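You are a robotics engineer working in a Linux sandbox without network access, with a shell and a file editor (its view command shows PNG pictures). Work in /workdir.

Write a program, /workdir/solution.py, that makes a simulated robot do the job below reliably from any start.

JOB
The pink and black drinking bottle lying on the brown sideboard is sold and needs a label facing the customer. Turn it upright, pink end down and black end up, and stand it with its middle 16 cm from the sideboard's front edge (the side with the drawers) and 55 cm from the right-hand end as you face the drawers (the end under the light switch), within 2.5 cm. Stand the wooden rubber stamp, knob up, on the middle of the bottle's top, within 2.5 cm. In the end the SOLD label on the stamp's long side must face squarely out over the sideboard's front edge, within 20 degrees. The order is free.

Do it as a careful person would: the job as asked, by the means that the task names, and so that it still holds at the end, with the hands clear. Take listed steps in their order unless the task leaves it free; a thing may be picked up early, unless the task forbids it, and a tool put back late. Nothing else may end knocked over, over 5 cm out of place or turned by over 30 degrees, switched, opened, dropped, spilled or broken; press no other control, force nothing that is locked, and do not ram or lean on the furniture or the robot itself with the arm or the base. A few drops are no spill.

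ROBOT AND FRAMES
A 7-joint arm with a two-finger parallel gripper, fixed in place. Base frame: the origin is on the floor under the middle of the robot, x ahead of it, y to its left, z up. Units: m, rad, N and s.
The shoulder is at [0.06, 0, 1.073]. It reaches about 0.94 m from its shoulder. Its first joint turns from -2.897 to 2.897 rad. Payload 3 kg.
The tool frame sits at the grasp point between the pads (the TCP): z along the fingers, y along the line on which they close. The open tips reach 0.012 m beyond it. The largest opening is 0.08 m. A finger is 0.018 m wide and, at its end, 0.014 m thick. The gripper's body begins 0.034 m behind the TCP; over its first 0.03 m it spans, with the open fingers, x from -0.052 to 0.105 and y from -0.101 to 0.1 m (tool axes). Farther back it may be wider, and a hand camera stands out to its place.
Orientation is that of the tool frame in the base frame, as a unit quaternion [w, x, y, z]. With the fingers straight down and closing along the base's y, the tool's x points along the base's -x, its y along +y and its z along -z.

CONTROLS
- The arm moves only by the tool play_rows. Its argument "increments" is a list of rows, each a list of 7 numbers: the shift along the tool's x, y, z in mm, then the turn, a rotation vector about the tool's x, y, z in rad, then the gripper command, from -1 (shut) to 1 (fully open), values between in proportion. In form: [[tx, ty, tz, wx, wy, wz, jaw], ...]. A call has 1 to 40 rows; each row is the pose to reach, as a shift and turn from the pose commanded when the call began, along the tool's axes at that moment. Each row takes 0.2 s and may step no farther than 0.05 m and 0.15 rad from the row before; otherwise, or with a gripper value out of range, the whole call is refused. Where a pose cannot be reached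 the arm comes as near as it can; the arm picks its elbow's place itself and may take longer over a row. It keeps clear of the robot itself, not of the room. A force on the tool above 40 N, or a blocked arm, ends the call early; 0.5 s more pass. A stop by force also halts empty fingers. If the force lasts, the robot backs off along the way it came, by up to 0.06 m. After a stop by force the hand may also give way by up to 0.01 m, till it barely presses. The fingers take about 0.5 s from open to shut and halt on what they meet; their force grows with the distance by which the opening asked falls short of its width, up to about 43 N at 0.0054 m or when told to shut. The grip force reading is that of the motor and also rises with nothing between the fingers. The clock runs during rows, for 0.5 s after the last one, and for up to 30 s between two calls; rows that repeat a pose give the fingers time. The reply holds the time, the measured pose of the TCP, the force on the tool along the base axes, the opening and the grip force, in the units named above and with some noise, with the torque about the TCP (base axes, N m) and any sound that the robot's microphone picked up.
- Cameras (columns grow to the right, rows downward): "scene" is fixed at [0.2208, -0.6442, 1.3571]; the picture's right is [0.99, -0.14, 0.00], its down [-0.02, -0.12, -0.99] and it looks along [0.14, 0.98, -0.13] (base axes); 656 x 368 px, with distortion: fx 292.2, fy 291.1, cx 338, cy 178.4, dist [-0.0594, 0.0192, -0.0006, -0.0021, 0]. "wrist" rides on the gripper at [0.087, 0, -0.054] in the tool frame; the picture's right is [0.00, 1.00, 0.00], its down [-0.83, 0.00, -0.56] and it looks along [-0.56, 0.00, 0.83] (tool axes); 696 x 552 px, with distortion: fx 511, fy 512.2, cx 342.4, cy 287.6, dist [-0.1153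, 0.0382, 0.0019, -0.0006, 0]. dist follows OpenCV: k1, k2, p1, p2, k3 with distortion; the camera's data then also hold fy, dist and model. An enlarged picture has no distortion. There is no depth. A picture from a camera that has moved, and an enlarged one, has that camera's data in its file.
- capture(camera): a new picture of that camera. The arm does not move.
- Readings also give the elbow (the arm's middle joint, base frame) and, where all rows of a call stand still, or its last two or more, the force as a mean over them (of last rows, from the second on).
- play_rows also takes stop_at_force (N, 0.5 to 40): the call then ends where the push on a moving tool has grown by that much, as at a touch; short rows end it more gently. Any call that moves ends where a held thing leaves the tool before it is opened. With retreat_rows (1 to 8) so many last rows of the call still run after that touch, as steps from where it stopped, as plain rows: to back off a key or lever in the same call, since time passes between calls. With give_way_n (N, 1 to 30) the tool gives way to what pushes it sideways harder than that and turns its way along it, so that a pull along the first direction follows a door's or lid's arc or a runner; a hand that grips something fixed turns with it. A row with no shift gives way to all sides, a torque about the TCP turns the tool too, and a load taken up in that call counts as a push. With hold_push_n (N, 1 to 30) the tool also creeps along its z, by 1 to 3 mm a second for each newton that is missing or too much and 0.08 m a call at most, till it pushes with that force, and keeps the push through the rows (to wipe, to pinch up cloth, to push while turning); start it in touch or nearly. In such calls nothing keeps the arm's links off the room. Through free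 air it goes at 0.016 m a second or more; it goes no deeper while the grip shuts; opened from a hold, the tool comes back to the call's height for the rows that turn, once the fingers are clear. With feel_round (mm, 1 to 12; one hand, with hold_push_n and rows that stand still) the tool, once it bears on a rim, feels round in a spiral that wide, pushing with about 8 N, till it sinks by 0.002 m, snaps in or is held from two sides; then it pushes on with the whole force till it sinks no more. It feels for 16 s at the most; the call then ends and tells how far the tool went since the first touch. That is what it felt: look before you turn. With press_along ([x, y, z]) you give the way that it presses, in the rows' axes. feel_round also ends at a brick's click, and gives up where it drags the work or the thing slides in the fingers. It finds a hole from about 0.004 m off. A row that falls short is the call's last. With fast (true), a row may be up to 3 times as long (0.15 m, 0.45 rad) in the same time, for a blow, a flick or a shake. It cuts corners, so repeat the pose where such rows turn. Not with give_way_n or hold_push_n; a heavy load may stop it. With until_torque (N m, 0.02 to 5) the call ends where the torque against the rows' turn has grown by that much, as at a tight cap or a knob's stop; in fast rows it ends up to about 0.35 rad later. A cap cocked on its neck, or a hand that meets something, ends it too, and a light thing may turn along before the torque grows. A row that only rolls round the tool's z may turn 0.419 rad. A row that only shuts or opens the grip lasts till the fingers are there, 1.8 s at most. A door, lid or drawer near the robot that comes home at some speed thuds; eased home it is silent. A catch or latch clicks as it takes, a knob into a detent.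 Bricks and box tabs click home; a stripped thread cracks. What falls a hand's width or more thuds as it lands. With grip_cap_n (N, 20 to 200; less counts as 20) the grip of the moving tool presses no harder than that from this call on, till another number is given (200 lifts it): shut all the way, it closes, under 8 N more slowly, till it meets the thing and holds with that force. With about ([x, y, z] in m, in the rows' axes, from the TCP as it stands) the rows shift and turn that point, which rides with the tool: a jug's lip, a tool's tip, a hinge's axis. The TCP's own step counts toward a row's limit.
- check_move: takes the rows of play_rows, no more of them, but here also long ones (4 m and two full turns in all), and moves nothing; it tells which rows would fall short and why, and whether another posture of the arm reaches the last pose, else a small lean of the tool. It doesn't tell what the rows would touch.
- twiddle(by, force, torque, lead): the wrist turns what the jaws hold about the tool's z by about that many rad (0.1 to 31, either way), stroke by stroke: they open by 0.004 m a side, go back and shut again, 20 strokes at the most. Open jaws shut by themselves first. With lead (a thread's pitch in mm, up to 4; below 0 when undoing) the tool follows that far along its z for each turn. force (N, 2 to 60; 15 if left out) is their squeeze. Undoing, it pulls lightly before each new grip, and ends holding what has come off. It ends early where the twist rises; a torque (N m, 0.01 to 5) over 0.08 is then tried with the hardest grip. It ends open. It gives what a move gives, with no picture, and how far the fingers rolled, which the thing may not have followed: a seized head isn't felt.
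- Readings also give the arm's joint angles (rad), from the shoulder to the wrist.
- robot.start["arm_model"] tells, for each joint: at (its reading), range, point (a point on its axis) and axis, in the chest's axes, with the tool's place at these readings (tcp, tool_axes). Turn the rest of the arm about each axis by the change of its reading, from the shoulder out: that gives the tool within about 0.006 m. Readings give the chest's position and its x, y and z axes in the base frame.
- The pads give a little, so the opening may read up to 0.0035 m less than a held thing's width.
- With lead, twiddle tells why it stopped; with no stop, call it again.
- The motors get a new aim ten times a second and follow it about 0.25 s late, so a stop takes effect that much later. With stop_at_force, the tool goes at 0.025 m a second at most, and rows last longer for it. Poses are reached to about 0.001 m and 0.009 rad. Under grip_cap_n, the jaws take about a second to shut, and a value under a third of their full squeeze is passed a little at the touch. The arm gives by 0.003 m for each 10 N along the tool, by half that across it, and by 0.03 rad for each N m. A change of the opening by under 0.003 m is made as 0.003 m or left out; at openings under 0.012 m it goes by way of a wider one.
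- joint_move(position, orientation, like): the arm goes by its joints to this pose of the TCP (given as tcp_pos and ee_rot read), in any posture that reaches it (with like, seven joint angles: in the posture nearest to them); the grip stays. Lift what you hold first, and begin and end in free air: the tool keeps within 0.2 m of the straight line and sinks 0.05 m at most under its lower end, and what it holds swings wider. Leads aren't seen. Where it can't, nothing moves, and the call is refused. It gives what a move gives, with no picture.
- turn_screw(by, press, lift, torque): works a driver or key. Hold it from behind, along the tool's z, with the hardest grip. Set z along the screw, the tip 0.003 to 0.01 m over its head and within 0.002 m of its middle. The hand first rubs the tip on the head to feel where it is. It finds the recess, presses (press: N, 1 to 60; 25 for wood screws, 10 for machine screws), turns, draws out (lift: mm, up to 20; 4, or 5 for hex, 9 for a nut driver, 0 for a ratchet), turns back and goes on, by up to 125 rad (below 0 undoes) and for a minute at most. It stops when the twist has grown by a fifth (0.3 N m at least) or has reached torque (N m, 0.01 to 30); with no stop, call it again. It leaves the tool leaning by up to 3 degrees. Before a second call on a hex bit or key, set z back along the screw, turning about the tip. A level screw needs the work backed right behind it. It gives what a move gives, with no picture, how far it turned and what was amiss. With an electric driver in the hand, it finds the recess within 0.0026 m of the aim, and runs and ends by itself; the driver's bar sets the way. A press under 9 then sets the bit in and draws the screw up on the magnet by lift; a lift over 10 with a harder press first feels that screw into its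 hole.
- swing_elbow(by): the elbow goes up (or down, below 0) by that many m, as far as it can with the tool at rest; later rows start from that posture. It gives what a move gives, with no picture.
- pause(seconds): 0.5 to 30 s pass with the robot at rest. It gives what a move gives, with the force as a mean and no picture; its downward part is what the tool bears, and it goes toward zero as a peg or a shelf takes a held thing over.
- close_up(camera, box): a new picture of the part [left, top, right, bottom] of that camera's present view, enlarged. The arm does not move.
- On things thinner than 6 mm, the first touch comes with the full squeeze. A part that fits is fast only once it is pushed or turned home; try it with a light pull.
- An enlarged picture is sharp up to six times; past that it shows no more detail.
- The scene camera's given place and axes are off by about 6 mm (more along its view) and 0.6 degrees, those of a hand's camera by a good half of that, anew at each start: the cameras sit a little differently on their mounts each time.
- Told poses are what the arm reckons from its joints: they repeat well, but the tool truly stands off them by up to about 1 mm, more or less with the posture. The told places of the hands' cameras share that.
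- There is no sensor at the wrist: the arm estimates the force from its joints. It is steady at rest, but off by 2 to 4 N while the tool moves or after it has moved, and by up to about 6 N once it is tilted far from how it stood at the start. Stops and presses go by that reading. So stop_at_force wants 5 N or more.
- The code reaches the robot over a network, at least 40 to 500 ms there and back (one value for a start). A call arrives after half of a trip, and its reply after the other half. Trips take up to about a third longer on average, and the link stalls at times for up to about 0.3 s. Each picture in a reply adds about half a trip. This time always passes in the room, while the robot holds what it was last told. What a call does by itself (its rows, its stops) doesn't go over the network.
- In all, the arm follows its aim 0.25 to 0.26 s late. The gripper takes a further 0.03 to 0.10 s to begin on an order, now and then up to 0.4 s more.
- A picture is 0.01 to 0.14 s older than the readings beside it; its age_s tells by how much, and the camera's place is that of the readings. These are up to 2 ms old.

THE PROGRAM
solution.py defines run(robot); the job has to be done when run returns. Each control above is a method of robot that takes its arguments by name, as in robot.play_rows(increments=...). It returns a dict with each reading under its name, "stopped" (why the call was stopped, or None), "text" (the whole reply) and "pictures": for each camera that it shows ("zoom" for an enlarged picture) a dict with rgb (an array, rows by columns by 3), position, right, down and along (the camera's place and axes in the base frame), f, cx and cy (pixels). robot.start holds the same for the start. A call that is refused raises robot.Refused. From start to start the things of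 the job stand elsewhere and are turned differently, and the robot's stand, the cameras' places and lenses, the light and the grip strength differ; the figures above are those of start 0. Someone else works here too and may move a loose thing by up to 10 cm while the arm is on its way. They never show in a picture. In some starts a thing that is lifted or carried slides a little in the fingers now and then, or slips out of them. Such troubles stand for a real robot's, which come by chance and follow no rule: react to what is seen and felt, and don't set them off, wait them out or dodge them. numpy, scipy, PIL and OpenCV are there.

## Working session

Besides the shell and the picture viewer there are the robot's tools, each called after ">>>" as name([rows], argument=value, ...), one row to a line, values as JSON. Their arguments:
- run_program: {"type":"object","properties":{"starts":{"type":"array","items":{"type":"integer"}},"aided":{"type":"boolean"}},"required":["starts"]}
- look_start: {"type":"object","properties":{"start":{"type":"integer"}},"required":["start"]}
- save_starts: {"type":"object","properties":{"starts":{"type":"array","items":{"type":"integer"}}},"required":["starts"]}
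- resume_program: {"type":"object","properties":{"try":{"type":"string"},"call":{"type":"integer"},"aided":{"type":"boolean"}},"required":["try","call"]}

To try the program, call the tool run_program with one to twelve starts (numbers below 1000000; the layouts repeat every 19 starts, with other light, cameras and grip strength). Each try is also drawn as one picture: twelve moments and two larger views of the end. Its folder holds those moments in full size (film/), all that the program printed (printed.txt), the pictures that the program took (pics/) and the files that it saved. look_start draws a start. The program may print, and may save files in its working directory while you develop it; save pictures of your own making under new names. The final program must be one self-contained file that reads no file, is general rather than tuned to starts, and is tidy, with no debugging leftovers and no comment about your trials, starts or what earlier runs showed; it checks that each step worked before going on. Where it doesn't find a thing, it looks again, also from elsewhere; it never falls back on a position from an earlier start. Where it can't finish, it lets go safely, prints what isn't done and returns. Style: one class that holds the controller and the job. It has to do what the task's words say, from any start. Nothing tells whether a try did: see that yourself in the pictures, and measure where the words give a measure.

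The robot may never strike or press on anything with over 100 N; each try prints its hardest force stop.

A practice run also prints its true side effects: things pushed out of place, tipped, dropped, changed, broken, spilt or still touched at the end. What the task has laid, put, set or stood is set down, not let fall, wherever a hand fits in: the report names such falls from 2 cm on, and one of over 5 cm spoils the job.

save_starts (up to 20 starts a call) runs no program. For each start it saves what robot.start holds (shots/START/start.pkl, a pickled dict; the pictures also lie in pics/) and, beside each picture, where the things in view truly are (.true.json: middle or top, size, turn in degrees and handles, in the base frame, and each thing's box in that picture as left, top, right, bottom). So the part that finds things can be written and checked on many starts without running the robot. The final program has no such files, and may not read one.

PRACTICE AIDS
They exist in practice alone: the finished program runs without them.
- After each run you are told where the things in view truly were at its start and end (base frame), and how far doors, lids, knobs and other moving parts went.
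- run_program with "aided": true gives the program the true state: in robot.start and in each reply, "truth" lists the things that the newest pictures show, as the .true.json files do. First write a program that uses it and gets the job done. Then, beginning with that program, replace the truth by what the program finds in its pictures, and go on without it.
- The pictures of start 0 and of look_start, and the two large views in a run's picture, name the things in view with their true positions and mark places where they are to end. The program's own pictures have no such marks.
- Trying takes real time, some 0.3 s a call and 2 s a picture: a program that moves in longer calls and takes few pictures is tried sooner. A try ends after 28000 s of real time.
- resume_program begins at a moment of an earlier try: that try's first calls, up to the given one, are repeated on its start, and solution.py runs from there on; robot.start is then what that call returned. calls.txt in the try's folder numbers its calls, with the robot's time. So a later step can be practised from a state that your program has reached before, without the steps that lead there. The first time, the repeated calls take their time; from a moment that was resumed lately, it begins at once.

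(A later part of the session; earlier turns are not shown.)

```bash
cd /workdir; sed -n 420,980p dev.py
```

```text
        for path in paths:
            if all(allowed(tool) for tool in self.steps(start, path, 0.02, 0.15)):
                return path
        return None

    def obstacles(self, without=None):
        return np.vstack([self.clutter] + [self.outline(thing) for thing in (BOTTLE, STAMP)
                                           if thing is not without and thing.name in self.where])

    def outline(self, thing):
        """Points that cover a thing where it now is."""
        points = []
        for _, part in thing.parts:
            middle = part[:, 2].mean()
            points += [part] + [part * (1, 1, share) + (1 - share) * middle * Z
                                for share in (0.2, 0.6)]
        return apply(self.where[thing.name], np.vstack(points))

    def middle(self, thing):
        return apply(self.where[thing.name], thing.height / 2 * Z)

    @staticmethod
    def settled(thing, pose, level):
        """The pose moved up or down till the thing rests on a level."""
        base = [0 * Z] + [points for _, points in thing.parts]
        return raised(pose, level - apply(pose, np.vstack(base))[:, 2].min())

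    @staticmethod
    def finger_boxes(opening):
        boxes = []
        for side in (-1, 1):
            tip = sorted((side * opening / 2, side * (opening / 2 + 0.014)))
            root = sorted((side * opening / 2, side * (opening / 2 + 0.028)))
            boxes += [((-0.009, tip[0], -0.008), (0.009, tip[1], 0.012), 0.0),
                      ((-0.011, root[0], -PALM), (0.011, root[1], -0.008), 0.0)]
        return boxes

    def finger_corners(self, opening):
        return np.vstack([corners(low, high) for low, high, _ in self.finger_boxes(opening)])

    # ------------------------------------------------------------------ moving

    def tool(self):
        w, x, y, z = self.reading["ee_rot"]
        return frame(self.reading["tcp_pos"], Rotation.from_quat([x, y, z, w]).as_rotvec())

    @staticmethod
    def hand_pose(position, azimuth, tilt, roll=0.0):
        """Fingers tilted from straight down toward an azimuth; unrolled, the camera is below."""
        return (frame(position, azimuth * Z) @ frame(turn=-tilt * Y) @ frame(turn=roll * Z)
                @ FINGERS_DOWN)

    def camera_pose(self, lens, azimuth, pitch, roll=0.0):
        """The tool's pose that has the camera at lens, pitched from straight down to azimuth."""
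        tilt = pitch + (LENS_PITCH if roll else -LENS_PITCH)
        return self.hand_pose(lens, azimuth, tilt, roll) @ frame(-LENS)

    def lookout(self, azimuth, height):
        """A pose close to the robot and above its shoulder, looking outward and down."""
        return self.hand_pose(SHOULDER + 0.38 * heading(azimuth) + height * Z, azimuth, 10 * DEG)

    @staticmethod
    def coordinates(tool):
        """Position, lean and twist. The twist is unwound to lie within the last joint's travel."""
        x, y, z = tool[:3, 2]
        lean = np.array([y, -x, 0.0]) / np.sinc(np.arccos(np.clip(-z, -1, 1)) / np.pi)
        twist = bearing(-frame(turn=-lean)[:3, :3] @ tool[:3, 0])
        lowest = bearing(tool[:3, 3] - SHOULDER) + TWIST_MIDDLE - np.pi
        return np.r_[tool[:3, 3], lean[:2], lowest + (twist - lowest) % (2 * np.pi)]

    def steps(self, start, path, shift, turn, ease=0.0):
        """Poses along a path, no farther apart than about shift and turn; ease softens its legs."""
        poses, a = [], self.coordinates(start)
        for b in map(self.coordinates, path):
            size = max(norm((b - a)[:3]) / shift, (norm((b - a)[3:5]) + abs(b - a)[5]) / turn)
            count = max(1, int(np.ceil(size * (1 + ease))))
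            for share in np.arange(1, count + 1) / count:
                c = a + (b - a) * (share - ease * np.sin(2 * np.pi * share) / (2 * np.pi))
                poses.append(frame(c[:3], (c[3], c[4], 0)) @ frame(turn=c[5] * Z) @ FINGERS_DOWN)
            a = b
        return poses

    def rows(self, poses):
        jaw = 2 * self.opening / FULL_OPENING - 1
        relative = [inv(self.tool()) @ pose for pose in poses]
        return [np.r_[1000 * pose[:3, 3], turn_of(pose), jaw].tolist() for pose in relative]

    def reachable(self, path):
        for coarseness in (1, 2, 4, 8):
            poses = self.steps(self.tool(), path, 0.08 * coarseness, 0.3 * coarseness)
            if len(poses) <= 40:
                break
        try:
            return "every row is in reach" in self.robot.check_move(increments=self.rows(poses))["text"]
        except self.robot.Refused:
            return False

    def move(self, path, touch=None, pace=1.0):
        """Follow a path, slowly and only up to a touch if that is given. True if it got there."""
        if touch:
            poses, options = self.steps(self.tool(), path, 0.005 * pace, 0.03), {"stop_at_force": touch}
        else:
            poses, options = self.steps(self.tool(), path, 0.042 * pace, 0.13 * pace, 0.5), {}
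        for first in range(0, len(poses), 40):
            part = poses[first:first + 40]
            self.reading = self.robot.play_rows(increments=self.rows(part), **options)
            miss = inv(self.tool()) @ part[-1]
            if self.reading["stopped"] or norm(miss[:3, 3]) > 0.007 or norm(turn_of(miss)) > 0.04:
                return False
        return True

    def travel(self, tool):
        """Take the empty hand to a pose by a clear way. True if it got there."""
        path = self.route(self.tool(), tool, self.obstacles())
        return bool(path) and self.reachable(path) and self.move(path)

    def set_opening(self, opening):
        self.opening = opening
        self.reading = self.robot.play_rows(increments=self.rows([self.tool()]))

    # ------------------------------------------------------------------ pictures

    def capture(self):
        return self.develop(self.robot.capture(camera="wrist")["pictures"]["wrist"])

    def develop(self, shot):
        """Undistort a picture and rate each pixel from -1 to 1 for each of the things' colours."""
        matrix = np.array([[shot["f"], 0, shot["cx"]], [0, shot["fy"], shot["cy"]], [0, 0, 1.0]])
        rgb = cv2.undistort(np.asarray(shot["rgb"], np.float32), matrix, np.array(shot["dist"]))
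        told = frame(shot["position"])
        told[:3, :3] = np.c_[shot["right"], shot["down"], shot["along"]]
        picture = SimpleNamespace(matrix=matrix, told=told, grey=np.sqrt(rgb.mean(axis=2) / 255))

        picture.clear = np.ones(rgb.shape[:2], np.uint8)
        fingers = apply(self.tool(), self.finger_corners(self.reading["grip_width"]))
        for finger in np.split(self.project(picture, fingers), 2):
            cv2.fillConvexPoly(picture.clear, cv2.convexHull(np.int32(finger)), 0)
        picture.clear = cv2.erode(picture.clear, np.ones((41, 41), np.uint8))

        red, green, blue = cv2.split(np.log(cv2.GaussianBlur(rgb, (0, 0), 0.9) + 2))
        redness, light = red - green, (red + green + blue) / 3
        yellowness = green - blue - 0.75 * redness
        brown = (np.abs(redness - self.brown[0]) < 0.1) & (np.abs(yellowness - self.brown[1]) < 0.07)
        if brown.mean() > 0.05:
            self.brown = [np.median(measure[brown]) for measure in (redness, yellowness, light)]
        redness, yellowness, light = (measure - top for measure, top
                                      in zip((redness, yellowness, light), self.brown))
        wood = (yellowness - 0.10) / 0.05
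        pink = np.minimum((-yellowness - 0.13) / 0.06, (redness + 0.25) / 0.06)
        black = (-0.17 - redness - 0.2 * light) / 0.06
        not_wood = (wood < 0) * picture.clear
        picture.light = light
        picture.votes = {PINK: np.clip(pink, -1, 1) * not_wood,
                         BLACK: 0.4 * np.clip(black, -1, 1) * not_wood,
                         WOOD: np.clip(wood, -1, 1) * picture.clear}
        return picture

    def camera(self, picture):
        return picture.told @ self.mount

    def project(self, picture, points):
        image = apply(inv(self.camera(picture)), points) @ picture.matrix.T
        return image[:, :2] / np.maximum(image[:, 2:], 1e-3)

    def on_level(self, picture, pixels, level):
        """Where the pixels' lines of sight pass the given height."""
        camera = self.camera(picture)
        rays = np.c_[pixels, np.ones(len(pixels))] @ (camera[:3, :3] @ inv(picture.matrix)).T
        return camera[:3, 3] + rays * ((level - camera[2, 3]) / np.minimum(rays[:, 2], -1e-3))[:, None]

    def homography(self, picture, plane, cell):
        """From the cells of a grid on a pose's xy plane to a picture's pixels."""
        return picture.matrix @ (inv(self.camera(picture)) @ plane)[:3, [0, 1, 3]] * (cell, cell, 1)

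    def flatten(self, picture, image, plane, cell, size):
        """An image of a picture as seen square onto a plane, and where it shows anything."""
        homography = self.homography(picture, plane, cell)
        flags = cv2.INTER_LINEAR | cv2.WARP_INVERSE_MAP
        seen = cv2.warpPerspective(picture.clear * np.uint8(255), homography, size, flags=flags)
        return (cv2.warpPerspective(image, homography, size, flags=flags),
                cv2.erode(seen, np.ones((7, 7), np.uint8)) == 255)

    def blobs(self, picture, colour):
        """The middles of the largest patches of a colour."""
        mask = cv2.morphologyEx(np.uint8(picture.votes[colour] > 0), cv2.MORPH_OPEN, np.ones((3, 3)))
        _, _, stats, middles = cv2.connectedComponentsWithStats(mask)
        areas = stats[1:, cv2.CC_STAT_AREA]
        return [middles[1 + i] for i in np.argsort(-areas)[:5] if areas[i] > 200]

    # ------------------------------------------------------------------ the sideboard

    def survey(self):
        """Measure the sideboard, map what stands on it and find both things."""
        self.move([raised(self.tool(), max(0.0, SHOULDER[2] + 0.15 - self.tool()[2, 3]))])
        azimuth = self.bottle_bearing()
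        pictures = []
        for index, offset in enumerate((15, -5, -25, -45, -65)):
            self.move([self.lookout(azimuth + offset * DEG, 0.28 + 0.1 * (index % 2))])
            pictures.append(self.capture())
        level = self.calibrate(pictures)
        seen = [self.on_level(picture, [blob], level + 0.036)[0]
                for picture in pictures for blob in self.blobs(picture, PINK)[:1]]
        if not seen:
            raise RuntimeError("the bottle went out of sight")
        overhead = self.follow_front_edge(np.median(seen, axis=0) - 0.036 * Z)
        pictures += overhead
        self.board[2, 3] = self.calibrate(pictures)
        self.board = self.front_edge(overhead, self.board, 0.03, np.arange(-2, 2.1, 0.2))[0]
        self.board = self.right_end(overhead, self.board, 0.03)[0]
        self.depth = self.wall_distance(pictures)
        self.clutter = self.map_clutter(pictures)
        for thing in (BOTTLE, STAMP):
            if not self.recognise(thing, overhead):
                self.search(thing)
            self.erase(thing)

    def bottle_bearing(self):
        """Pan the camera till it shows the pink of the bottle."""
        first = np.clip(bearing(self.tool()[:3, 3] - SHOULDER), -60 * DEG, 60 * DEG)
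        for offset in (0, 45, 90, -45, -90):
            self.move([self.lookout(first + offset * DEG, 0.28)])
            picture = self.capture()
            for blob in self.blobs(picture, PINK):
                return bearing(self.on_level(picture, [blob], SHOULDER[2] - 0.25)[0] - SHOULDER)
        raise RuntimeError("the bottle is nowhere to be seen")

    def calibrate(self, pictures):
        """Fit the camera's seat on the hand to details seen twice; gives the height of the top."""
        sift = cv2.SIFT_create(1500, contrastThreshold=0.01)
        found = []
        for picture in pictures:
            keys, descriptors = sift.detectAndCompute(np.uint8(255 * picture.grey), picture.clear)
            rays = np.array([(*key.pt, 1.0) for key in keys]).reshape(-1, 3) @ inv(picture.matrix).T
            found.append((rays / norm(rays, axis=1, keepdims=True), descriptors))
        pairs = []
        for i, j in combinations([k for k, (rays, _) in enumerate(found) if len(rays) > 1], 2):
            for best, second in cv2.BFMatcher().knnMatch(found[i][1], found[j][1], k=2):
                if best.distance < 0.75 * second.distance:
                    pairs.append((i, j, found[i][0][best.queryIdx], found[j][0][best.trainIdx]))
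        if len(pairs) < 30:
            raise RuntimeError("the pictures show too little to measure by")
        first, second, first_rays, second_rays = map(np.array, zip(*pairs))
        told = np.array([picture.told for picture in pictures])

        def meet(seat):
            """By how many pixels each pair of rays misses, and at what height it meets."""
            cameras = told @ frame(seat[:3], seat[3:])
            a = np.einsum("nij,nj->ni", cameras[first, :3, :3], first_rays)
            b = np.einsum("nij,nj->ni", cameras[second, :3, :3], second_rays)
            base, normal = cameras[second, :3, 3] - cameras[first, :3, 3], np.cross(a, b)
            miss = np.sum(normal * base, 1) / np.hypot(norm(np.cross(a, base), axis=1),
                                                       norm(np.cross(b, base), axis=1))
            distance = np.sum(np.cross(base, b) * normal, 1) / np.sum(normal ** 2, 1)
            return miss * pictures[0].matrix[0, 0], cameras[first, 2, 3] + distance * a[:, 2]

        seat, spread = np.zeros(6), np.repeat([0.003, 0.005], 3)
        likely = np.abs(meet(seat)[0]) < 12
        for scale in (3.0, 0.7):
            seat = least_squares(lambda s: np.r_[meet(s)[0][likely], s / spread], seat,
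                                 loss="cauchy", f_scale=scale, x_scale=spread).x
        self.mount = frame(seat[:3], seat[3:])
        miss, heights = meet(seat)
        heights = heights[np.abs(miss) < 1]
        counts, edges = np.histogram(heights, np.arange(0.3, SHOULDER[2], 0.004))
        peak = edges[np.argmax(np.convolve(counts, (1, 2, 1), "same"))] + 0.002
        return np.median(heights[np.abs(heights - peak) < 0.008])

    def follow_front_edge(self, start):
        """Look down from a point on the top, then work along its front edge to the right end."""
        outward = bearing(start - SHOULDER)
        for short in (0.06, 0.18, -0.02):
            lens = start - short * heading(outward) + 0.62 * Z
            self.move([self.camera_pose(lens, outward, 3 * DEG, np.pi)])
            pictures = [self.capture()]
            guess = frame(start - 0.2 * heading(outward), (outward - 90 * DEG) * Z)
            edge, length = self.front_edge(pictures, guess, 0.22, np.arange(-60, 61, 1.0))
            if length > 0.15:
                break
        else:
            raise RuntimeError("the sideboard's front edge is not to be seen")
        edge = edge @ frame((apply(inv(edge), start)[0], 0, 0))
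        for index in range(8):
            edge = edge @ frame((0.16, 0, 0))
            self.move([self.overhead(edge, 0.06 + 0.07 * (index % 2))])
< truncated lines 285-294 >
...""The tool's pose for looking down on the top from inward of a point on the front edge."""
        lens = apply(edge, (0, inward, 0.62))
        azimuth = min(bearing(edge[:3, 1]), bearing(lens - SHOULDER) + 10 * DEG)
        return self.camera_pose(lens, azimuth, 12 * DEG, np.pi)

    def step_profile(self, pictures, line, span, search):
        """Near a pose's x axis, the line with the top on its +y side and light ground beyond.

        Gives its offset along y and the length over which it shows.
        """
        cell = 0.002
        size = (int((span[1] - span[0]) / cell), int(2 * search / cell) + 5)
        plane = line @ frame((span[0], -search - 2 * cell, 0))
        total, views = 0.0, 0.0
        for picture in pictures:
            light, seen = self.flatten(picture, picture.light, plane, cell, size)
            seen = seen[:-4] & seen[4:]
            total += np.clip((light[:-4] - light[4:]) / 0.6, 0, 1) * (light[:-4] > 0.35) * seen
            views += seen
        profile = ndimage.gaussian_filter1d(np.sum(total / np.maximum(views, 1), axis=1) * cell, 1)
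        return np.argmax(profile) * cell - search, profile.max()

    def front_edge(self, pictures, guess, search, turns):
        lines = [guess @ frame(turn=turn * DEG * Z) for turn in turns]
        fits = [self.step_profile(pictures, line, (-0.9, 0.4), search) for line in lines]
        best = int(np.argmax([length for _, length in fits]))
        return lines[best] @ frame(fits[best][0] * Y), fits[best][1]

    def right_end(self, pictures, guess, search):
        offset, length = self.step_profile(pictures, guess @ frame(turn=90 * DEG * Z), (0, 0.35), search)
        return guess @ frame(-offset * X), length

    def wall_distance(self, pictures):
        """How far behind the front edge the yellow wall rises from the top."""
        plane, cell = self.board @ frame((-0.7, 0.25, 0)), 0.004
        flats = [self.flatten(p, p.votes[WOOD], plane, cell, (100, 100)) for p in pictures]
        yellow = sum(np.sum((votes > 0) & seen, axis=1) for votes, seen in flats)
        share = yellow / np.maximum(sum(seen.sum(axis=1) for _, seen in flats), 1)
        return 0.25 + cell * np.argmax(np.append(share, 1.0) > 0.6)

    def map_clutter(self, pictures):
        """Points on whatever stands on the top.

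        The pictures are laid over each other at one height after another. An edge in a picture
        gets the height at which they agree best; where several pictures put an edge at one
        place, something reaches up to there from the top.
        """
        cell, rise = 0.003, 0.005
        size = (int(1.4 / cell), int(self.depth / cell))
        floor = self.board @ frame((-1.37, 0, 0))
        levels = np.arange(0, 0.45, rise)
        greys = [cv2.GaussianBlur(picture.grey, (0, 0), 1.0) for picture in pictures]
        edges = [np.argwhere(cv2.Canny(np.uint8(255 * grey), 12, 28) * picture.clear)[:, ::-1]
                 for picture, grey in zip(pictures, greys)]
        scores = [np.zeros((len(levels), len(pixels)), np.float32) for pixels in edges]
        for index, level in enumerate(levels):
            plane, details, views = raised(floor, level), [], 0
            for picture, grey in zip(pictures, greys):
                flat, seen = self.flatten(picture, grey, plane, cell, size)
                detail = flat - cv2.GaussianBlur(flat, (0, 0), 1.3)
                details.append(seen * detail / np.sqrt(cv2.GaussianBlur(detail ** 2, (0, 0), 2) + 1.6e-5))
                views = views + seen
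            products = sum(details) ** 2 - sum(detail ** 2 for detail in details)
            agreement = cv2.GaussianBlur(products, (0, 0), 2) / np.maximum(views * (views - 1), 12)
            for picture, pixels, score in zip(pictures, edges, scores):
                cells = np.c_[pixels, np.ones(len(pixels))] @ inv(self.homography(picture, plane, cell)).T
                score[index] = ndimage.map_coordinates(agreement, (cells[:, 1::-1] / cells[:, 2:]).T, order=0)

        votes = np.zeros((size[0] // 2 + 1, size[1] // 2 + 1, len(levels)), np.uint8)
        voxel = np.array([2 * cell, 2 * cell, rise])
        for picture, pixels, score in zip(pictures, edges, scores):
            sure = score.max(axis=0) > 0.25
            points = self.on_level(picture, pixels[sure], floor[2, 3] + levels[score.argmax(axis=0)[sure]])
            hits = np.zeros_like(votes)
            voxels = np.clip(np.rint(apply(inv(floor), points) / voxel), 0, np.array(votes.shape) - 1)
            hits[tuple(voxels.astype(int).T)] = 1
            votes += hits
        groups, _ = ndimage.label(votes >= 2, np.ones((3, 3, 3)))
        weight = np.bincount(groups.ravel(), (votes >= 3).ravel())
        solid = (groups > 0) & (weight[groups] >= 5)
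        tops = (solid * np.arange(len(levels))).max(axis=2)
        points = [(i, j, k) for i, j in np.argwhere(tops >= 2) for k in range(tops[i, j], 0, -2)]
        return apply(floor, np.reshape(points, (-1, 3)) * voxel)

    def erase(self, thing):
        """Take a thing out of the clutter: it is tracked by itself."""
        local = apply(inv(self.where[thing.name]), self.clutter)
        own = np.zeros(len(local), bool)
        for low, high, radius in thing.boxes:
            own |= norm(np.maximum(np.maximum(low - local, local - high), 0), axis=1) < radius + 0.018
        self.clutter = self.clutter[~own]

    # ------------------------------------------------------------------ the things

    def inspect(self, thing):
        """Find a thing's pose from two close views, searching for it if it is not there."""
        for attempt in range(3):
            pictures = self.close_views(thing)
            if self.recognise(thing, pictures) and self.sharpen(thing, pictures):
                return
            if attempt or not self.recognise(thing, pictures[-1:]):
                self.search(thing)
        raise RuntimeError(f"the {thing.name} cannot be made out")

    def search(self, thing):
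        """Look over the whole top, from above and then from the front, till a thing shows."""
        last = self.middle(thing) if thing.name in self.where else self.goal()[:3, 3]
        stations = sorted((self.board @ frame((-x, 0, 0)) for x in (0.15, 0.4, 0.65, 0.9, 1.1)),
                          key=lambda edge: norm(edge[:3, 3] - last))
        for tool in ([self.overhead(edge, 0.1) for edge in stations]
                     + [self.lookout(bearing(edge[:3, 3] - SHOULDER), 0.3) for edge in stations]):
            if self.travel(tool) and self.recognise(thing, [self.capture()]):
                return
        self.where.pop(thing.name, None)
        raise RuntimeError(f"the {thing.name} is not to be seen on the sideboard")

    def close_views(self, thing):
        """Pictures of a thing from two sides; for the stamp, onto one of its long sides."""
        pose, target = self.where[thing.name], self.middle(thing)
        points, views = self.obstacles(thing), []
        points = points[norm(points - target, axis=1) > 0.045]
        here = self.coordinates(self.tool())
        for azimuth, pitch, distance in product(np.arange(0, 360, 15) * DEG,
                                                (12 * DEG, 28 * DEG, 44 * DEG), (0.28, 0.36)):
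            sight = np.sin(pitch) * heading(azimuth) - np.cos(pitch) * Z
            tool = self.camera_pose(target - distance * sight, azimuth, pitch)
            cost = self.strain(tool) + 3 * distance + 0.15 * abs(self.coordinates(tool) - here)[5]
            if cost == np.inf or self.gaps(tool, HAND_BOXES, self.obstacles()).min() < 0.03:
                continue
            nearer = points[(points - target) @ sight < 0]
            cost += 3 * np.any(norm(np.cross(nearer - target, sight), axis=1) < 0.04)
            shows = abs(sight @ pose[:3, 1]) if thing is STAMP else norm(np.cross(sight, pose[:3, 2]))
            views.append((cost - 2 * min(shows, 0.65), sight, tool))
        pictures, used = [], []
        for _, sight, tool in sorted(views, key=lambda view: view[0]):
            if len(used) < 2 and all(angle(sight, other) > 22 * DEG for other in used) and self.travel(tool):
                pictures.append(self.capture())
                used.append(sight)
        return pictures

    def recognise(self, thing, pictures):
        """Try every way a thing can rest on each patch of its colour, and keep the best match."""
        best, best_match = None, 0.6
        for picture in pictures:
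            rests = [self.settled(thing, frame(turn=turn), self.board[2, 3]) for turn in thing.rests]
            if thing is STAMP and BOTTLE.name in self.where and self.upright(BOTTLE):
                rests.append(raised(rests[0], BOTTLE.height))
            for blob in self.blobs(picture, thing.colour):
                guesses = []
                for rest, yaw in product(rests, np.arange(0, 360, 20) * DEG):
                    pose = frame(turn=yaw * Z) @ rest
                    centre = apply(pose, thing.colour_height * Z)
                    pose = frame(self.on_level(picture, [blob], centre[2])[0] - centre) @ pose
                    x, y, _ = apply(inv(self.board) @ pose, thing.height / 2 * Z)
                    if -1.4 < x < 0.02 and -0.02 < y < self.depth:
                        guesses.append((self.compare(thing, pose, picture)[0], pose))
                for _, pose in sorted(guesses, key=lambda guess: -guess[0])[:4]:
                    pose = self.fit(thing, pose, [picture], (0.05, 0.05, 0, 0, 0, 1.0))
                    match = self.match(thing, pose, pictures)
                    if match > best_match:
                        best, best_match = pose, match
        if best is not None:
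            self.where[thing.name] = best
        return best is not None

    def sharpen(self, thing, pictures):
        """Refine a thing's whole pose on several pictures. False if they don't bear it out."""
        spread = (0.02, 0.02, 0.004, 0.04, 0.04, 0.5)
        starts = [self.where[thing.name]]
        if thing.label is not None:
            starts.append(starts[0] @ frame(turn=np.pi * Z))
        poses = [self.fit(thing, pose, pictures, spread) for pose in starts]
        pose = max(poses, key=lambda p: sum(self.compare(thing, p, picture)[0] for picture in pictures))
        if min(self.match(thing, pose, [picture]) for picture in pictures) < 0.6:
            return False
        self.where[thing.name] = pose
        return True

    def still_there(self, thing, picture=None):
        """Check on a new picture that a thing has not been moved, and update its pose."""
        picture, before = picture or self.capture(), self.where[thing.name]
        pose = self.fit(thing, before, [picture], (0.01, 0.01, 0, 0, 0, 0.2))
        if self.match(thing, pose, [picture]) < 0.6:
            return False
        self.where[thing.name] = pose
        change = inv(before) @ pose
        return norm(apply(change, thing.height / 2 * Z) - thing.height / 2 * Z) < 0.012

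    def measure_hold(self, picture):
        """See how the held thing now sits in the fingers."""
        (thing, grasp), tool = self.held, self.tool()
        pose = self.fit(thing, tool @ inv(grasp), [picture], (0.008, 0.001, 0.008, 0.03, 0.12, 0.1), tool)
        if self.match(thing, pose, [picture]) > 0.6:
            self.held = (thing, inv(pose) @ tool)

    def fit(self, thing, pose, pictures, spread, axes=None):
        """Shift and turn a pose to cover the thing's colours best.

        spread tells how far it is expected to be off, along and about the given axes (by
        default the base's, at the thing's middle); a zero holds that freedom fixed.
        """
        if axes is None:
            axes = frame(apply(pose, thing.height / 2 * Z))
        spread = np.array(spread)
        free, local = spread > 0, inv(axes) @ pose
        unit = np.repeat([1.0, 2 / thing.height], 3)[free]
        area = max(sum(self.compare(thing, pose, picture)[1] for picture in pictures), 100)

        def moved(values):
            change = np.zeros(6)
            change[free] = values * unit
            return axes @ frame(change[:3], change[3:]) @ local

        def cost(values):
            score = sum(self.compare(thing, moved(values), picture)[0] for picture in pictures)
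            return 0.002 * np.sum((values * unit / spread[free]) ** 2) - score / area

        values = np.zeros(len(unit))
        for step in (0.005, 0.002):
            simplex = values + step * np.vstack([np.zeros(len(unit)), np.eye(len(unit))])
            values = minimize(cost, values, method="Nelder-Mead",
                              options={"initial_simplex": simplex, "xatol": 2e-4, "fatol": 1e-3}).x
        return moved(values)

    def draw(self, thing, pose, picture, margin=0):
        """The thing's colours as a picture would show them, and the window that they lie in."""
        eye = apply(inv(pose), self.camera(picture)[:3, 3])
        shapes = []
        for colour, points in sorted(thing.parts, key=lambda part: -abs(part[1][:, 2].mean() - eye[2])):
            shapes.append((colour, points))
            if thing.label is not None and points is thing.parts[0][1] and eye[1] > thing.label[0, 1]:
                shapes.append((PAPER, thing.label))
        pixels = self.project(picture, apply(pose, np.vstack([points for _, points in shapes])))
        size = picture.clear.shape[::-1]
        pixels = np.clip(pixels, -5000, 5000)
        low = np.clip(pixels.min(axis=0) - margin, 0, np.subtract(size, 1)).astype(int)
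        high = np.clip(pixels.max(axis=0) + margin + 2, low + 1, size).astype(int)
        canvas = np.zeros((high - low)[::-1], np.uint8)
        pixels, first = np.int32((pixels - low) * 16), 0
        for colour, points in shapes:
            cv2.fillConvexPoly(canvas, cv2.convexHull(pixels[first:first + len(points)]), colour, shift=4)
            first += len(points)
        return canvas, np.s_[low[1]:high[1], low[0]:high[0]]

    def compare(self, thing, pose, picture):
        """The sum of the votes for a thing's colours where it would show, and that area."""
        canvas, window = self.draw(thing, pose, picture)
        score = sum(float(picture.votes[colour][window][canvas == colour].sum())
                    for colour in {colour for colour, _ in thing.parts})
        return score, np.count_nonzero(canvas)

    def match(self, thing, pose, pictures):
        """From 0 to 1: how well the thing's main colour shows just where it should."""
        both, either = 0, 0
        for picture in pictures:
            canvas, window = self.draw(thing, pose, picture, margin=12)
            votes = picture.votes[thing.colour][window]
            model = (canvas == thing.colour) & (votes != 0)
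            both += np.count_nonzero(model & (votes > 0))
            either += np.count_nonzero(model | (votes > 0))
        return both / max(either, 400)


def run(robot):
    BottleJob(robot).run()
```

```bash
cd /workdir; cat tmp/off.py; cat tmp/cache.py; cat tmp/util.py; cat tmp/sheet.py; ls runs runs/*|head -120
```

```text
import sys; sys.path.insert(0,'/workdir'); sys.path.insert(0,'/workdir/tmp')
from cache import *
import dev
from dev import *
class Fake:
    Refused=ValueError
    def __init__(s,start): s.start=start
def setup(run):
    P=load(run); j=BottleJob(Fake(P[0]['last'])); pics=[]
    for p in P:
        if p['tag']=='zoom': continue
        j.reading=p['last']; q=j.develop(p); q.tag=p['tag']; q.truth=p['truth']; q.last=p['last']; q.rgb=cv2.undistort(p['rgb'],K(p),D(p)); pics.append(q)
    T={}
    for p in P[::-1]: T.update(p['truth'])
    o=np.array(T['sideboard top']['top'])+0.655*U-0.219*V
    return j,pics,o,T
def drawmap(j,o,T):
    im=np.zeros((240,720,3),np.uint8); c=j.clutter; c=c[np.argsort(c[:,2])]
    col=cv2.applyColorMap(np.uint8(np.clip((c[:,2]-.8)/.3,0,1)*255)[:,None],cv2.COLORMAP_JET)[:,0]
    px=lambda p:(int(((p-o)@U+1.38)*500),int((0.46-(p-o)@V)*500))
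    for p,k in zip(c,col): cv2.circle(im,px(p),1,k.tolist(),-1)
    cv2.circle(im,px(o-0.075*U+0.113*V),25,(255,255,255),1)
    cv2.circle(im,px(np.array(T['rubber stamp']['centre'])),8,(255,255,255),1)
    return im
if __name__=='__main__':
    ims=[]
    for run in RUNS[4:]:
        j,pics,o,T=setup(run); t0=time.time()
        S=[p for p in pics if p.tag in('survey','over')]; O=S[5:]
        z=j.calibrate(S); b=np.array(T['child flask']['centre']); b[2]=z; az=bearing(b-SHOULDER)
        e,L0=j.front_edge(O[:1],frame(b-0.2*heading(az),(az-90*DEG)*Z),0.22,np.arange(-60,61,1.))
        e=e@frame((apply(inv(e),o)[0],0,0))
        e,L1=j.front_edge(O,e,0.03,np.arange(-2,2.1,.2))
        fa=[round(j.right_end(O[k-1:k+1],e@frame((x,0,0)),0.14)[1],3) for k,x in((1,-.54),(2,-.36),(3,-.2),(4,-.04))]
        j.board,L2=j.right_end(O,e,0.03); j.depth=j.wall_distance(S); t1=time.time()
        j.clutter=j.map_clutter(S); t2=time.time(); r=[]
        for th,n in((BOTTLE,'child flask'),(STAMP,'rubber stamp')):
            ok=j.recognise(th,O); r.append((np.round((j.middle(th)-T[n]['centre'])*1000),round(j.match(th,j.where[th.name],O),2))); j.erase(th)
        d=j.board[:3,3]-o
        print(run[-2:],'corner',np.round([d@U*1e3,d@V*1e3,d[2]*1e3,bearing(j.board[:3,0])/DEG+45],1),np.round([L0,L1,L2],2),fa,'depth %.3f'%j.depth,len(j.clutter),r,'t %.0f %.0f %.0f'%(t1-t0,t2-t1,time.time()-t2))
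        ims.append(drawmap(j,o,T))
        pickle.dump((j.mount,j.board,j.depth,j.clutter,j.where),open(run+'/state.pkl','wb'))
    cv2.imwrite('/workdir/tmp/a.png',np.vstack([np.hstack(ims[k:k+2]) for k in range(0,8,2)]))
import sys; sys.path.insert(0,'/workdir/tmp')
from ba import *
import os
def get(run):
    f=run+'/cal.pkl'
    if not os.path.exists(f):
        P=load(run); x,X=ba([p for p in P if p['tag'] in('survey','over')]); pickle.dump(x,open(f,'wb'))
    x=pickle.load(open(f,'rb')); P=[fix(p,x) for p in load(run)]
    T={}
    for p in P[::-1]: T.update(p['truth'])
    o=np.array(T['sideboard top']['top'])+0.655*U-0.219*V
    return P,o
RUNS=sorted(glob.glob('/workdir/runs/00[56]_*'))
import numpy as np, cv2, pickle, json
def K(p): return np.array([[p['f'],0,p['cx']],[0,p.get('fy',p['f']),p['cy']],[0,0,1.]])
def Rm(p): return np.array([p['right'],p['down'],p['along']],float)
def D(p): return np.array(p.get('dist',[0]*5),float)
def ray(p,px):
    n=cv2.undistortPoints(np.array(px,float).reshape(-1,1,2),K(p),D(p)).reshape(-1,2)
    return np.c_[n,np.ones(len(n))]@Rm(p)
def onz(p,px,z):
    r=ray(p,px);o=np.array(p['position']);return o+r*((z-o[2])/r[:,2:])
def proj(p,X):
    c=(np.array(X,float).reshape(-1,3)-p['position'])@Rm(p).T
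    return cv2.projectPoints(c,np.zeros(3),np.zeros(3),K(p),D(p))[0].reshape(-1,2)
U=np.array([1,-1,0])/2**.5;V=np.array([1,1,0])/2**.5
def start(i): return pickle.load(open(f'/workdir/shots/{i}/start.pkl','rb'))
def truth(i): 
    t={}
    for c in ('scene','wrist'):
        for x in json.load(open(f'/workdir/shots/{i}/pics/000_{c}.true.json'))['things']: t[x['name']]=x
    return t
import sys,glob,cv2,numpy as np
def sheet(ims,out,cols=4,w=464,labels=None):
    h=int(w*552/696); r=[]
    for i,im in enumerate(ims):
        s=min(w/im.shape[1],h/im.shape[0]); t=cv2.resize(im,None,fx=s,fy=s,interpolation=cv2.INTER_AREA)[:h,:w]
        c=np.zeros((h,w,3),np.uint8); c[:t.shape[0],:t.shape[1]]=t
        if labels: cv2.putText(c,str(labels[i]),(5,20),0,0.6,(0,255,255),2)
        r.append(c)
    while len(r)%cols: r.append(r[0]*0)
    cv2.imwrite(out,np.vstack([np.hstack(r[j:j+cols]) for j in range(0,len(r),cols)]))
if __name__=='__main__':
    f=sorted(glob.glob(sys.argv[1]+'/pics/*.png'))
    a=int(sys.argv[2]) if len(sys.argv)>2 else 0; b=int(sys.argv[3]) if len(sys.argv)>3 else 999
    f=f[a:b]
    sheet([cv2.imread(x) for x in f],'/workdir/tmp/a.png',cols=4 if len(f)<=12 else 6,w=400 if len(f)<=12 else 270,labels=[x.split('/')[-1][:5] for x in f])
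runs:
002_start1
003_start0
004_start0
005_start1
005_start14
005_start2
005_start9
006_start22
006_start23
006_start24
006_start25
006_start26
006_start27
006_start29
006_start30
007_start29
008_start27
009_start27
010_start0
011_start0

runs/002_start1:
pics

runs/003_start0:
calls.txt
film
film.png
pics
printed.txt
shots.pkl
solution.py

runs/004_start0:
calls.txt
film
film.png
pics
printed.txt
shots.pkl
solution.py

runs/005_start1:
cal.pkl
calls.txt
film
film.png
pics
printed.txt
shots.pkl
solution.py

runs/005_start14:
cal.pkl
calls.txt
film
film.png
pics
printed.txt
shots.pkl
solution.py

runs/005_start2:
cal.pkl
calls.txt
film
film.png
pics
printed.txt
shots.pkl
solution.py

runs/005_start9:
cal.pkl
calls.txt
film
film.png
pics
printed.txt
shots.pkl
solution.py

runs/006_start22:
cal.pkl
calls.txt
film
film.png
pics
printed.txt
shots.pkl
solution.py
state.pkl

runs/006_start23:
cal.pkl
calls.txt
film
film.png
pics
printed.txt
shots.pkl
solution.py
state.pkl

runs/006_start24:
cal.pkl
calls.txt
film
film.png
pics
printed.txt
shots.pkl
solution.py
state.pkl

runs/006_start25:
cal.pkl
calls.txt
film
```

```bash
cd /workdir; sed -n 700,716p dev.py; cat tmp/ba.py | head -40; cat tmp/aided.py; nproc; free -g; du -sh runs
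```

```text
        edge = edge @ frame((apply(inv(edge), start)[0], 0, 0))
        for index in range(8):
            edge = edge @ frame((0.16, 0, 0))
            self.move([self.overhead(edge, 0.06 + 0.07 * (index % 2))])
            pictures.append(self.capture())
            edge = self.front_edge(pictures[1:], edge, 0.07, np.arange(-3, 3.1, 0.5))[0]
            self.board, length = self.right_end(pictures[-2:], edge @ frame((0.08, 0, 0)), 0.14)
            if length > 0.06:
                return pictures
        self.board = None
        raise RuntimeError("the sideboard's right end is not to be seen")

    def overhead(self, edge, inward):
        """The tool's pose for looking down on the top from inward of a point on the front edge."""
        lens = apply(edge, (0, inward, 0.62))
        azimuth = min(bearing(edge[:3, 1]), bearing(lens - SHOULDER) + 10 * DEG)
        return self.camera_pose(lens, azimuth, 12 * DEG, np.pi)
import sys,time,glob; sys.path.insert(0,'/workdir/tmp')
from util import *
from scipy.spatial.transform import Rotation as Rot
from scipy.optimize import least_squares
def load(run):
    S=pickle.load(open(run+'/shots.pkl','rb')); out=[]; 
    for tag,o,last in S:
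        p=dict(list(o['pictures'].values())[0]); p['tag']=tag; p['truth']={t['name']:t for t in o.get('truth',[])}; p['last']=last; out.append(p)
    return out
def feats(p):
    g=cv2.cvtColor(p['rgb'],cv2.COLOR_RGB2GRAY)
    g=(255*np.sqrt(g/255.)).astype(np.uint8)
    m=np.full(g.shape,255,np.uint8); m[420:,:190]=0; m[420:,-200:]=0
    k,d=cv2.SIFT_create(1500,contrastThreshold=0.01).detectAndCompute(g,m)
    n=cv2.undistortPoints(np.array([x.pt for x in k]).reshape(-1,1,2),K(p),D(p)).reshape(-1,2)
    n=np.c_[n,np.ones(len(n))]
    return n/np.linalg.norm(n,axis=1,keepdims=True),d
def ba(P,verbose=True):
    F=[feats(p) for p in P]; A=[];B=[];I=[];J=[]
    for i in range(len(P)):
        for j in range(i):
            m=cv2.BFMatcher().knnMatch(F[i][1],F[j][1],k=2)
            for a,b in m:
                if a.distance<0.75*b.distance: A.append(F[i][0][a.queryIdx]);B.append(F[j][0][a.trainIdx]);I.append(i);J.append(j)
    A,B,I,J=map(np.array,(A,B,I,J))
    R=np.array([Rm(p).T for p in P]); O=np.array([p['position'] for p in P])
    def geo(x):
        Rc=R@Rot.from_rotvec(x[:3]).as_matrix(); Oc=O+R@x[3:]
        a=np.einsum('nij,nj->ni',Rc[I],A); b=np.einsum('nij,nj->ni',Rc[J],B); t=Oc[J]-Oc[I]
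        e=np.sum(np.cross(a,b)*t,1)/np.sqrt(np.sum(np.cross(a,t)**2+np.cross(b,t)**2,1))
        n=np.cross(a,b); s=np.sum(np.cross(t,b)*n,1)/np.sum(n*n,1)
        return e*511,Oc[I]+s[:,None]*a
    keep=np.abs(geo(np.zeros(6))[0])<10
    sig=np.array([.005]*3+[.003]*3)
    x=np.zeros(6)
    for sc in (3,0.7):
        r=least_squares(lambda x:np.r_[geo(x)[0][keep],x/sig],x,loss='cauchy',f_scale=sc,x_scale=sig); x=r.x
    e,X=geo(x); ok=np.abs(e)<1.0
    if verbose:
        C=np.linalg.inv(r.jac.T@r.jac)
import numpy as np, pickle
from scipy.spatial.transform import Rotation as Rot
Z=np.array([0,0,1.])
def orient(az,tilt,roll):
    h=np.array([np.cos(az),np.sin(az),0]); z=np.sin(tilt)*h-np.cos(tilt)*Z; x=-np.cos(tilt)*h-np.sin(tilt)*Z
    return np.c_[x,np.cross(z,x),z]@Rot.from_rotvec([0,0,roll]).as_matrix()
class J:
    def __init__(s,r):
        s.r=r; s.last=r.start; s.sync(); s.jaw=1; s.shots=[]; s.T={}; s.prev={}
    def meas(s):
        w,x,y,z=s.last['ee_rot']; return np.array(s.last['tcp_pos']),Rot.from_quat([x,y,z,w]).as_matrix()
    def sync(s): s.p,s.R=s.meas()
    def go(s,p,R,step=0.04,turn=0.12,tag='',**kw):
        rv=Rot.from_matrix(s.R.T@R).as_rotvec(); d=s.R.T@(p-s.p)
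        n=int(max(1,np.ceil(np.linalg.norm(d)/step),np.ceil(np.linalg.norm(rv)/turn)))
        rows=[[*(d*1000*k/n),*(rv*k/n),s.jaw] for k in range(1,n+1)]
        rows=[[float(v) for v in r] for r in rows]
        s.last=s.r.play_rows(increments=rows,**kw)
        s.p,s.R=np.array(p,float),R
        mp,mR=s.meas()
        s.T.update({t['name']:t for t in s.last['truth']})
        o=[(np.round(mR.T@(np.array(s.T[k]['centre'])-mp)*1000).tolist(),s.T[k]['tilt'],s.T[k]['yaw']) for k in ('child flask','rubber stamp') if k in s.T and np.linalg.norm(s.T[k]['centre']-mp)<0.12]
        for k in ('child flask','rubber stamp'):
            if k in s.T:
                c=np.array(s.T[k]['centre']); 
                if k in s.prev and np.linalg.norm(c-s.prev[k])>0.004 and np.linalg.norm(c-mp)>0.07: print('MOVED',k,tag,s.prev[k],c,s.T[k]['yaw'],s.T[k]['tilt'],'tcp',mp)
                s.prev[k]=c
        if s.jaw<0 and o:
            h=min(o,key=lambda t:np.linalg.norm(t[0]))
            if getattr(s,'h',None) is not None and np.linalg.norm(np.array(h[0])-s.h)>3.5: print('SLID',tag,s.h,h,s.last['grip_width'])
            s.h=np.array(h[0])
        if s.jaw>0: s.h=None
        st=s.last['stopped']
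        if st and 'as much as was asked' not in st or (s.jaw<0 and s.last['grip_width']<0.02): print('STOP',tag,st,s.last['grip_width'],np.round(mp,3),[(s.T[k]['centre'],s.T[k]['tilt'],s.T[k]['yaw']) for k in ('child flask','rubber stamp')])
        if s.last['stopped']: s.sync()
    def grip(s,j,**kw):
        s.jaw=j; s.go(s.p,s.R,tag='grip',**kw)
    def shot(s,tag=''):
        o=s.r.capture(camera='wrist'); s.shots.append((tag,o,s.last)); s.T.update({t['name']:t for t in o['truth']}); return o

def run(robot):
    j=J(robot)
    try: job(j,robot)
    finally: pickle.dump(j.shots,open('shots.pkl','wb'))
def job(j,robot):
    j.T={t['name']:t for t in robot.start['truth']}; T=j.T
    d=np.radians
    V=np.array([1,1,0])/2**.5; U=np.array([1,-1,0])/2**.5
    az0=np.degrees(np.arctan2(j.p[1],j.p[0]-0.06))
    azs=[(5,1.35),(25,1.45),(45,1.35),(65,1.45),(85,1.35)]
    if az0>45: azs=azs[::-1]
    for az,z in azs:
        j.go(np.array([0.06+0.38*np.cos(d(az)),0.38*np.sin(d(az)),z]),orient(d(az),d(10),0)); o=j.shot('survey')
    o=np.array(T['sideboard top']['top'])+0.655*U-0.219*V
    goal=o-0.55*U+0.16*V
    j.go(o-0.6*U+0.45*Z-0.05*V,orient(d(50),d(17),d(-90)))
    for u,v in ((-0.80,0.05),(-0.62,0.12),(-0.44,0.05),(-0.28,0.12),(-0.12,0.05)):
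        R=orient(d(45),d(46),d(-179 if u<-0.5 else -165))
        j.go(o+u*U+(v)*V+0.62*Z-R@[0.087,0,-0.054],R); j.shot('over')
    b=np.array(T['child flask']['centre'])
    R=orient(d(45),d(45),d(180))
    j.go(b-0.10*V+0.2*Z,orient(d(45),d(45),d(-179)));j.shot('bottle')
    for k in range(3):
        b=np.array(T['child flask']['centre'])
        g=b-(0.075-0.026)*V-0.006*R[:,2]
        j.go(g-0.05*V+0.09*Z,R,tag='pre');j.shot('pre')
        if np.linalg.norm(b-T['child flask']['centre'])<0.002: break
    j.go(g-0.06*R[:,2],R);j.shot('pre2')
    j.go(g,R,step=0.01,stop_at_force=10,tag='in')
    j.grip(-1);j.shot('held0')
    j.go(g+0.03*Z,R,step=0.01,tag='lift')
    j.go(g+0.11*Z,R,step=0.02,tag='lift')
    R2=orient(d(45),d(45),0)
    pl=goal+(0.15-0.026)*Z-0.006*R2[:,2]
    j.go((g+pl)/2+0.08*Z,orient(d(45),d(45),d(-90)),tag='roll')
    j.go(pl+0.03*Z,R2,tag='roll');j.shot('held1')
    if j.last['grip_width']<0.06: j.grip(1); j.go(j.p+0.15*Z,j.R); j.shot('lost'); return
    j.go(pl-0.01*Z,R2,step=0.003,stop_at_force=6,tag='down')
    j.grip(1)
    j.go(j.p-0.08*R2[:,2],R2,step=0.02,tag='out');j.shot('stood')
    j.go(j.p+0.15*Z,orient(d(45),0,0));j.shot('stood2')
    st=np.array(T['rubber stamp']['centre'])
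    for az,tl in ((45,0),(-25,5)):
        R=orient(d(az),d(tl),0); look=R@[-0.56,0,0.83]
        j.go(st-0.38*look-R@[0.087,0,-0.054],R); j.shot('stamp')
        j.shots.append(('zoom',robot.close_up(camera='wrist',box=[230,200,460,380]),j.last))
    st=np.array(T['rubber stamp']['handles'][0])
    tin=np.array(T['tall stick tin']['centre'])
    t=tin-st if np.linalg.norm((tin-st)[:2])<np.linalg.norm((goal-st)[:2])+0.05 else goal-st
    az=np.arctan2(t[1],t[0]); az=(az+d(90))%(2*np.pi)-d(90)
    near=np.linalg.norm(t[:2])<0.17
    R=orient(az,d(15),0) if near else orient(d(0),d(10),0)
    j.go(st+0.2*Z,orient((az+d(-25))/2 if near else 0,0,0))
    j.go(st+0.2*Z,R)
    j.go(st-0.07*R[:,2],R,tag='spre');j.shot('spre')
    st=np.array(T['rubber stamp']['handles'][0])
    j.go(st-0.07*R[:,2],R)
    j.go(st,R,step=0.01,stop_at_force=10,tag='sin')
    j.grip(-1);j.shot('sheld0')
    j.go(st+0.21*Z,R,step=0.02,tag='slift')
    R2=Rot.from_rotvec(d(70)*Z).as_matrix()@R
    top=np.array(T['child flask']['centre'])+0.075*Z
    j.go(top+0.12*Z,R2,tag='sover')
    j.go(top+0.08*Z,R2,tag='sover');j.shot('sheld1')
    if j.last['grip_width']<0.02: j.grip(1); j.shot('lost'); return
    j.go(top+0.05*Z,R2,step=0.003,stop_at_force=6,tag='sdown')
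    j.grip(1)
    j.go(j.p-0.08*R2[:,2],R2,step=0.02,tag='out');j.shot('end')
    j.go(j.p+0.03*Z,R2)
    R=orient(d(45),d(20),0); look=R@[-0.56,0,0.83]
    if not near: j.go(top-0.3*look-R@[0.087,0,-0.054],R); j.shot('end2')
2
               total        used        free      shared  buff/cache   available
Mem:               3           0           3           0           0           3
Swap:              0           0           0
600M	runs
```

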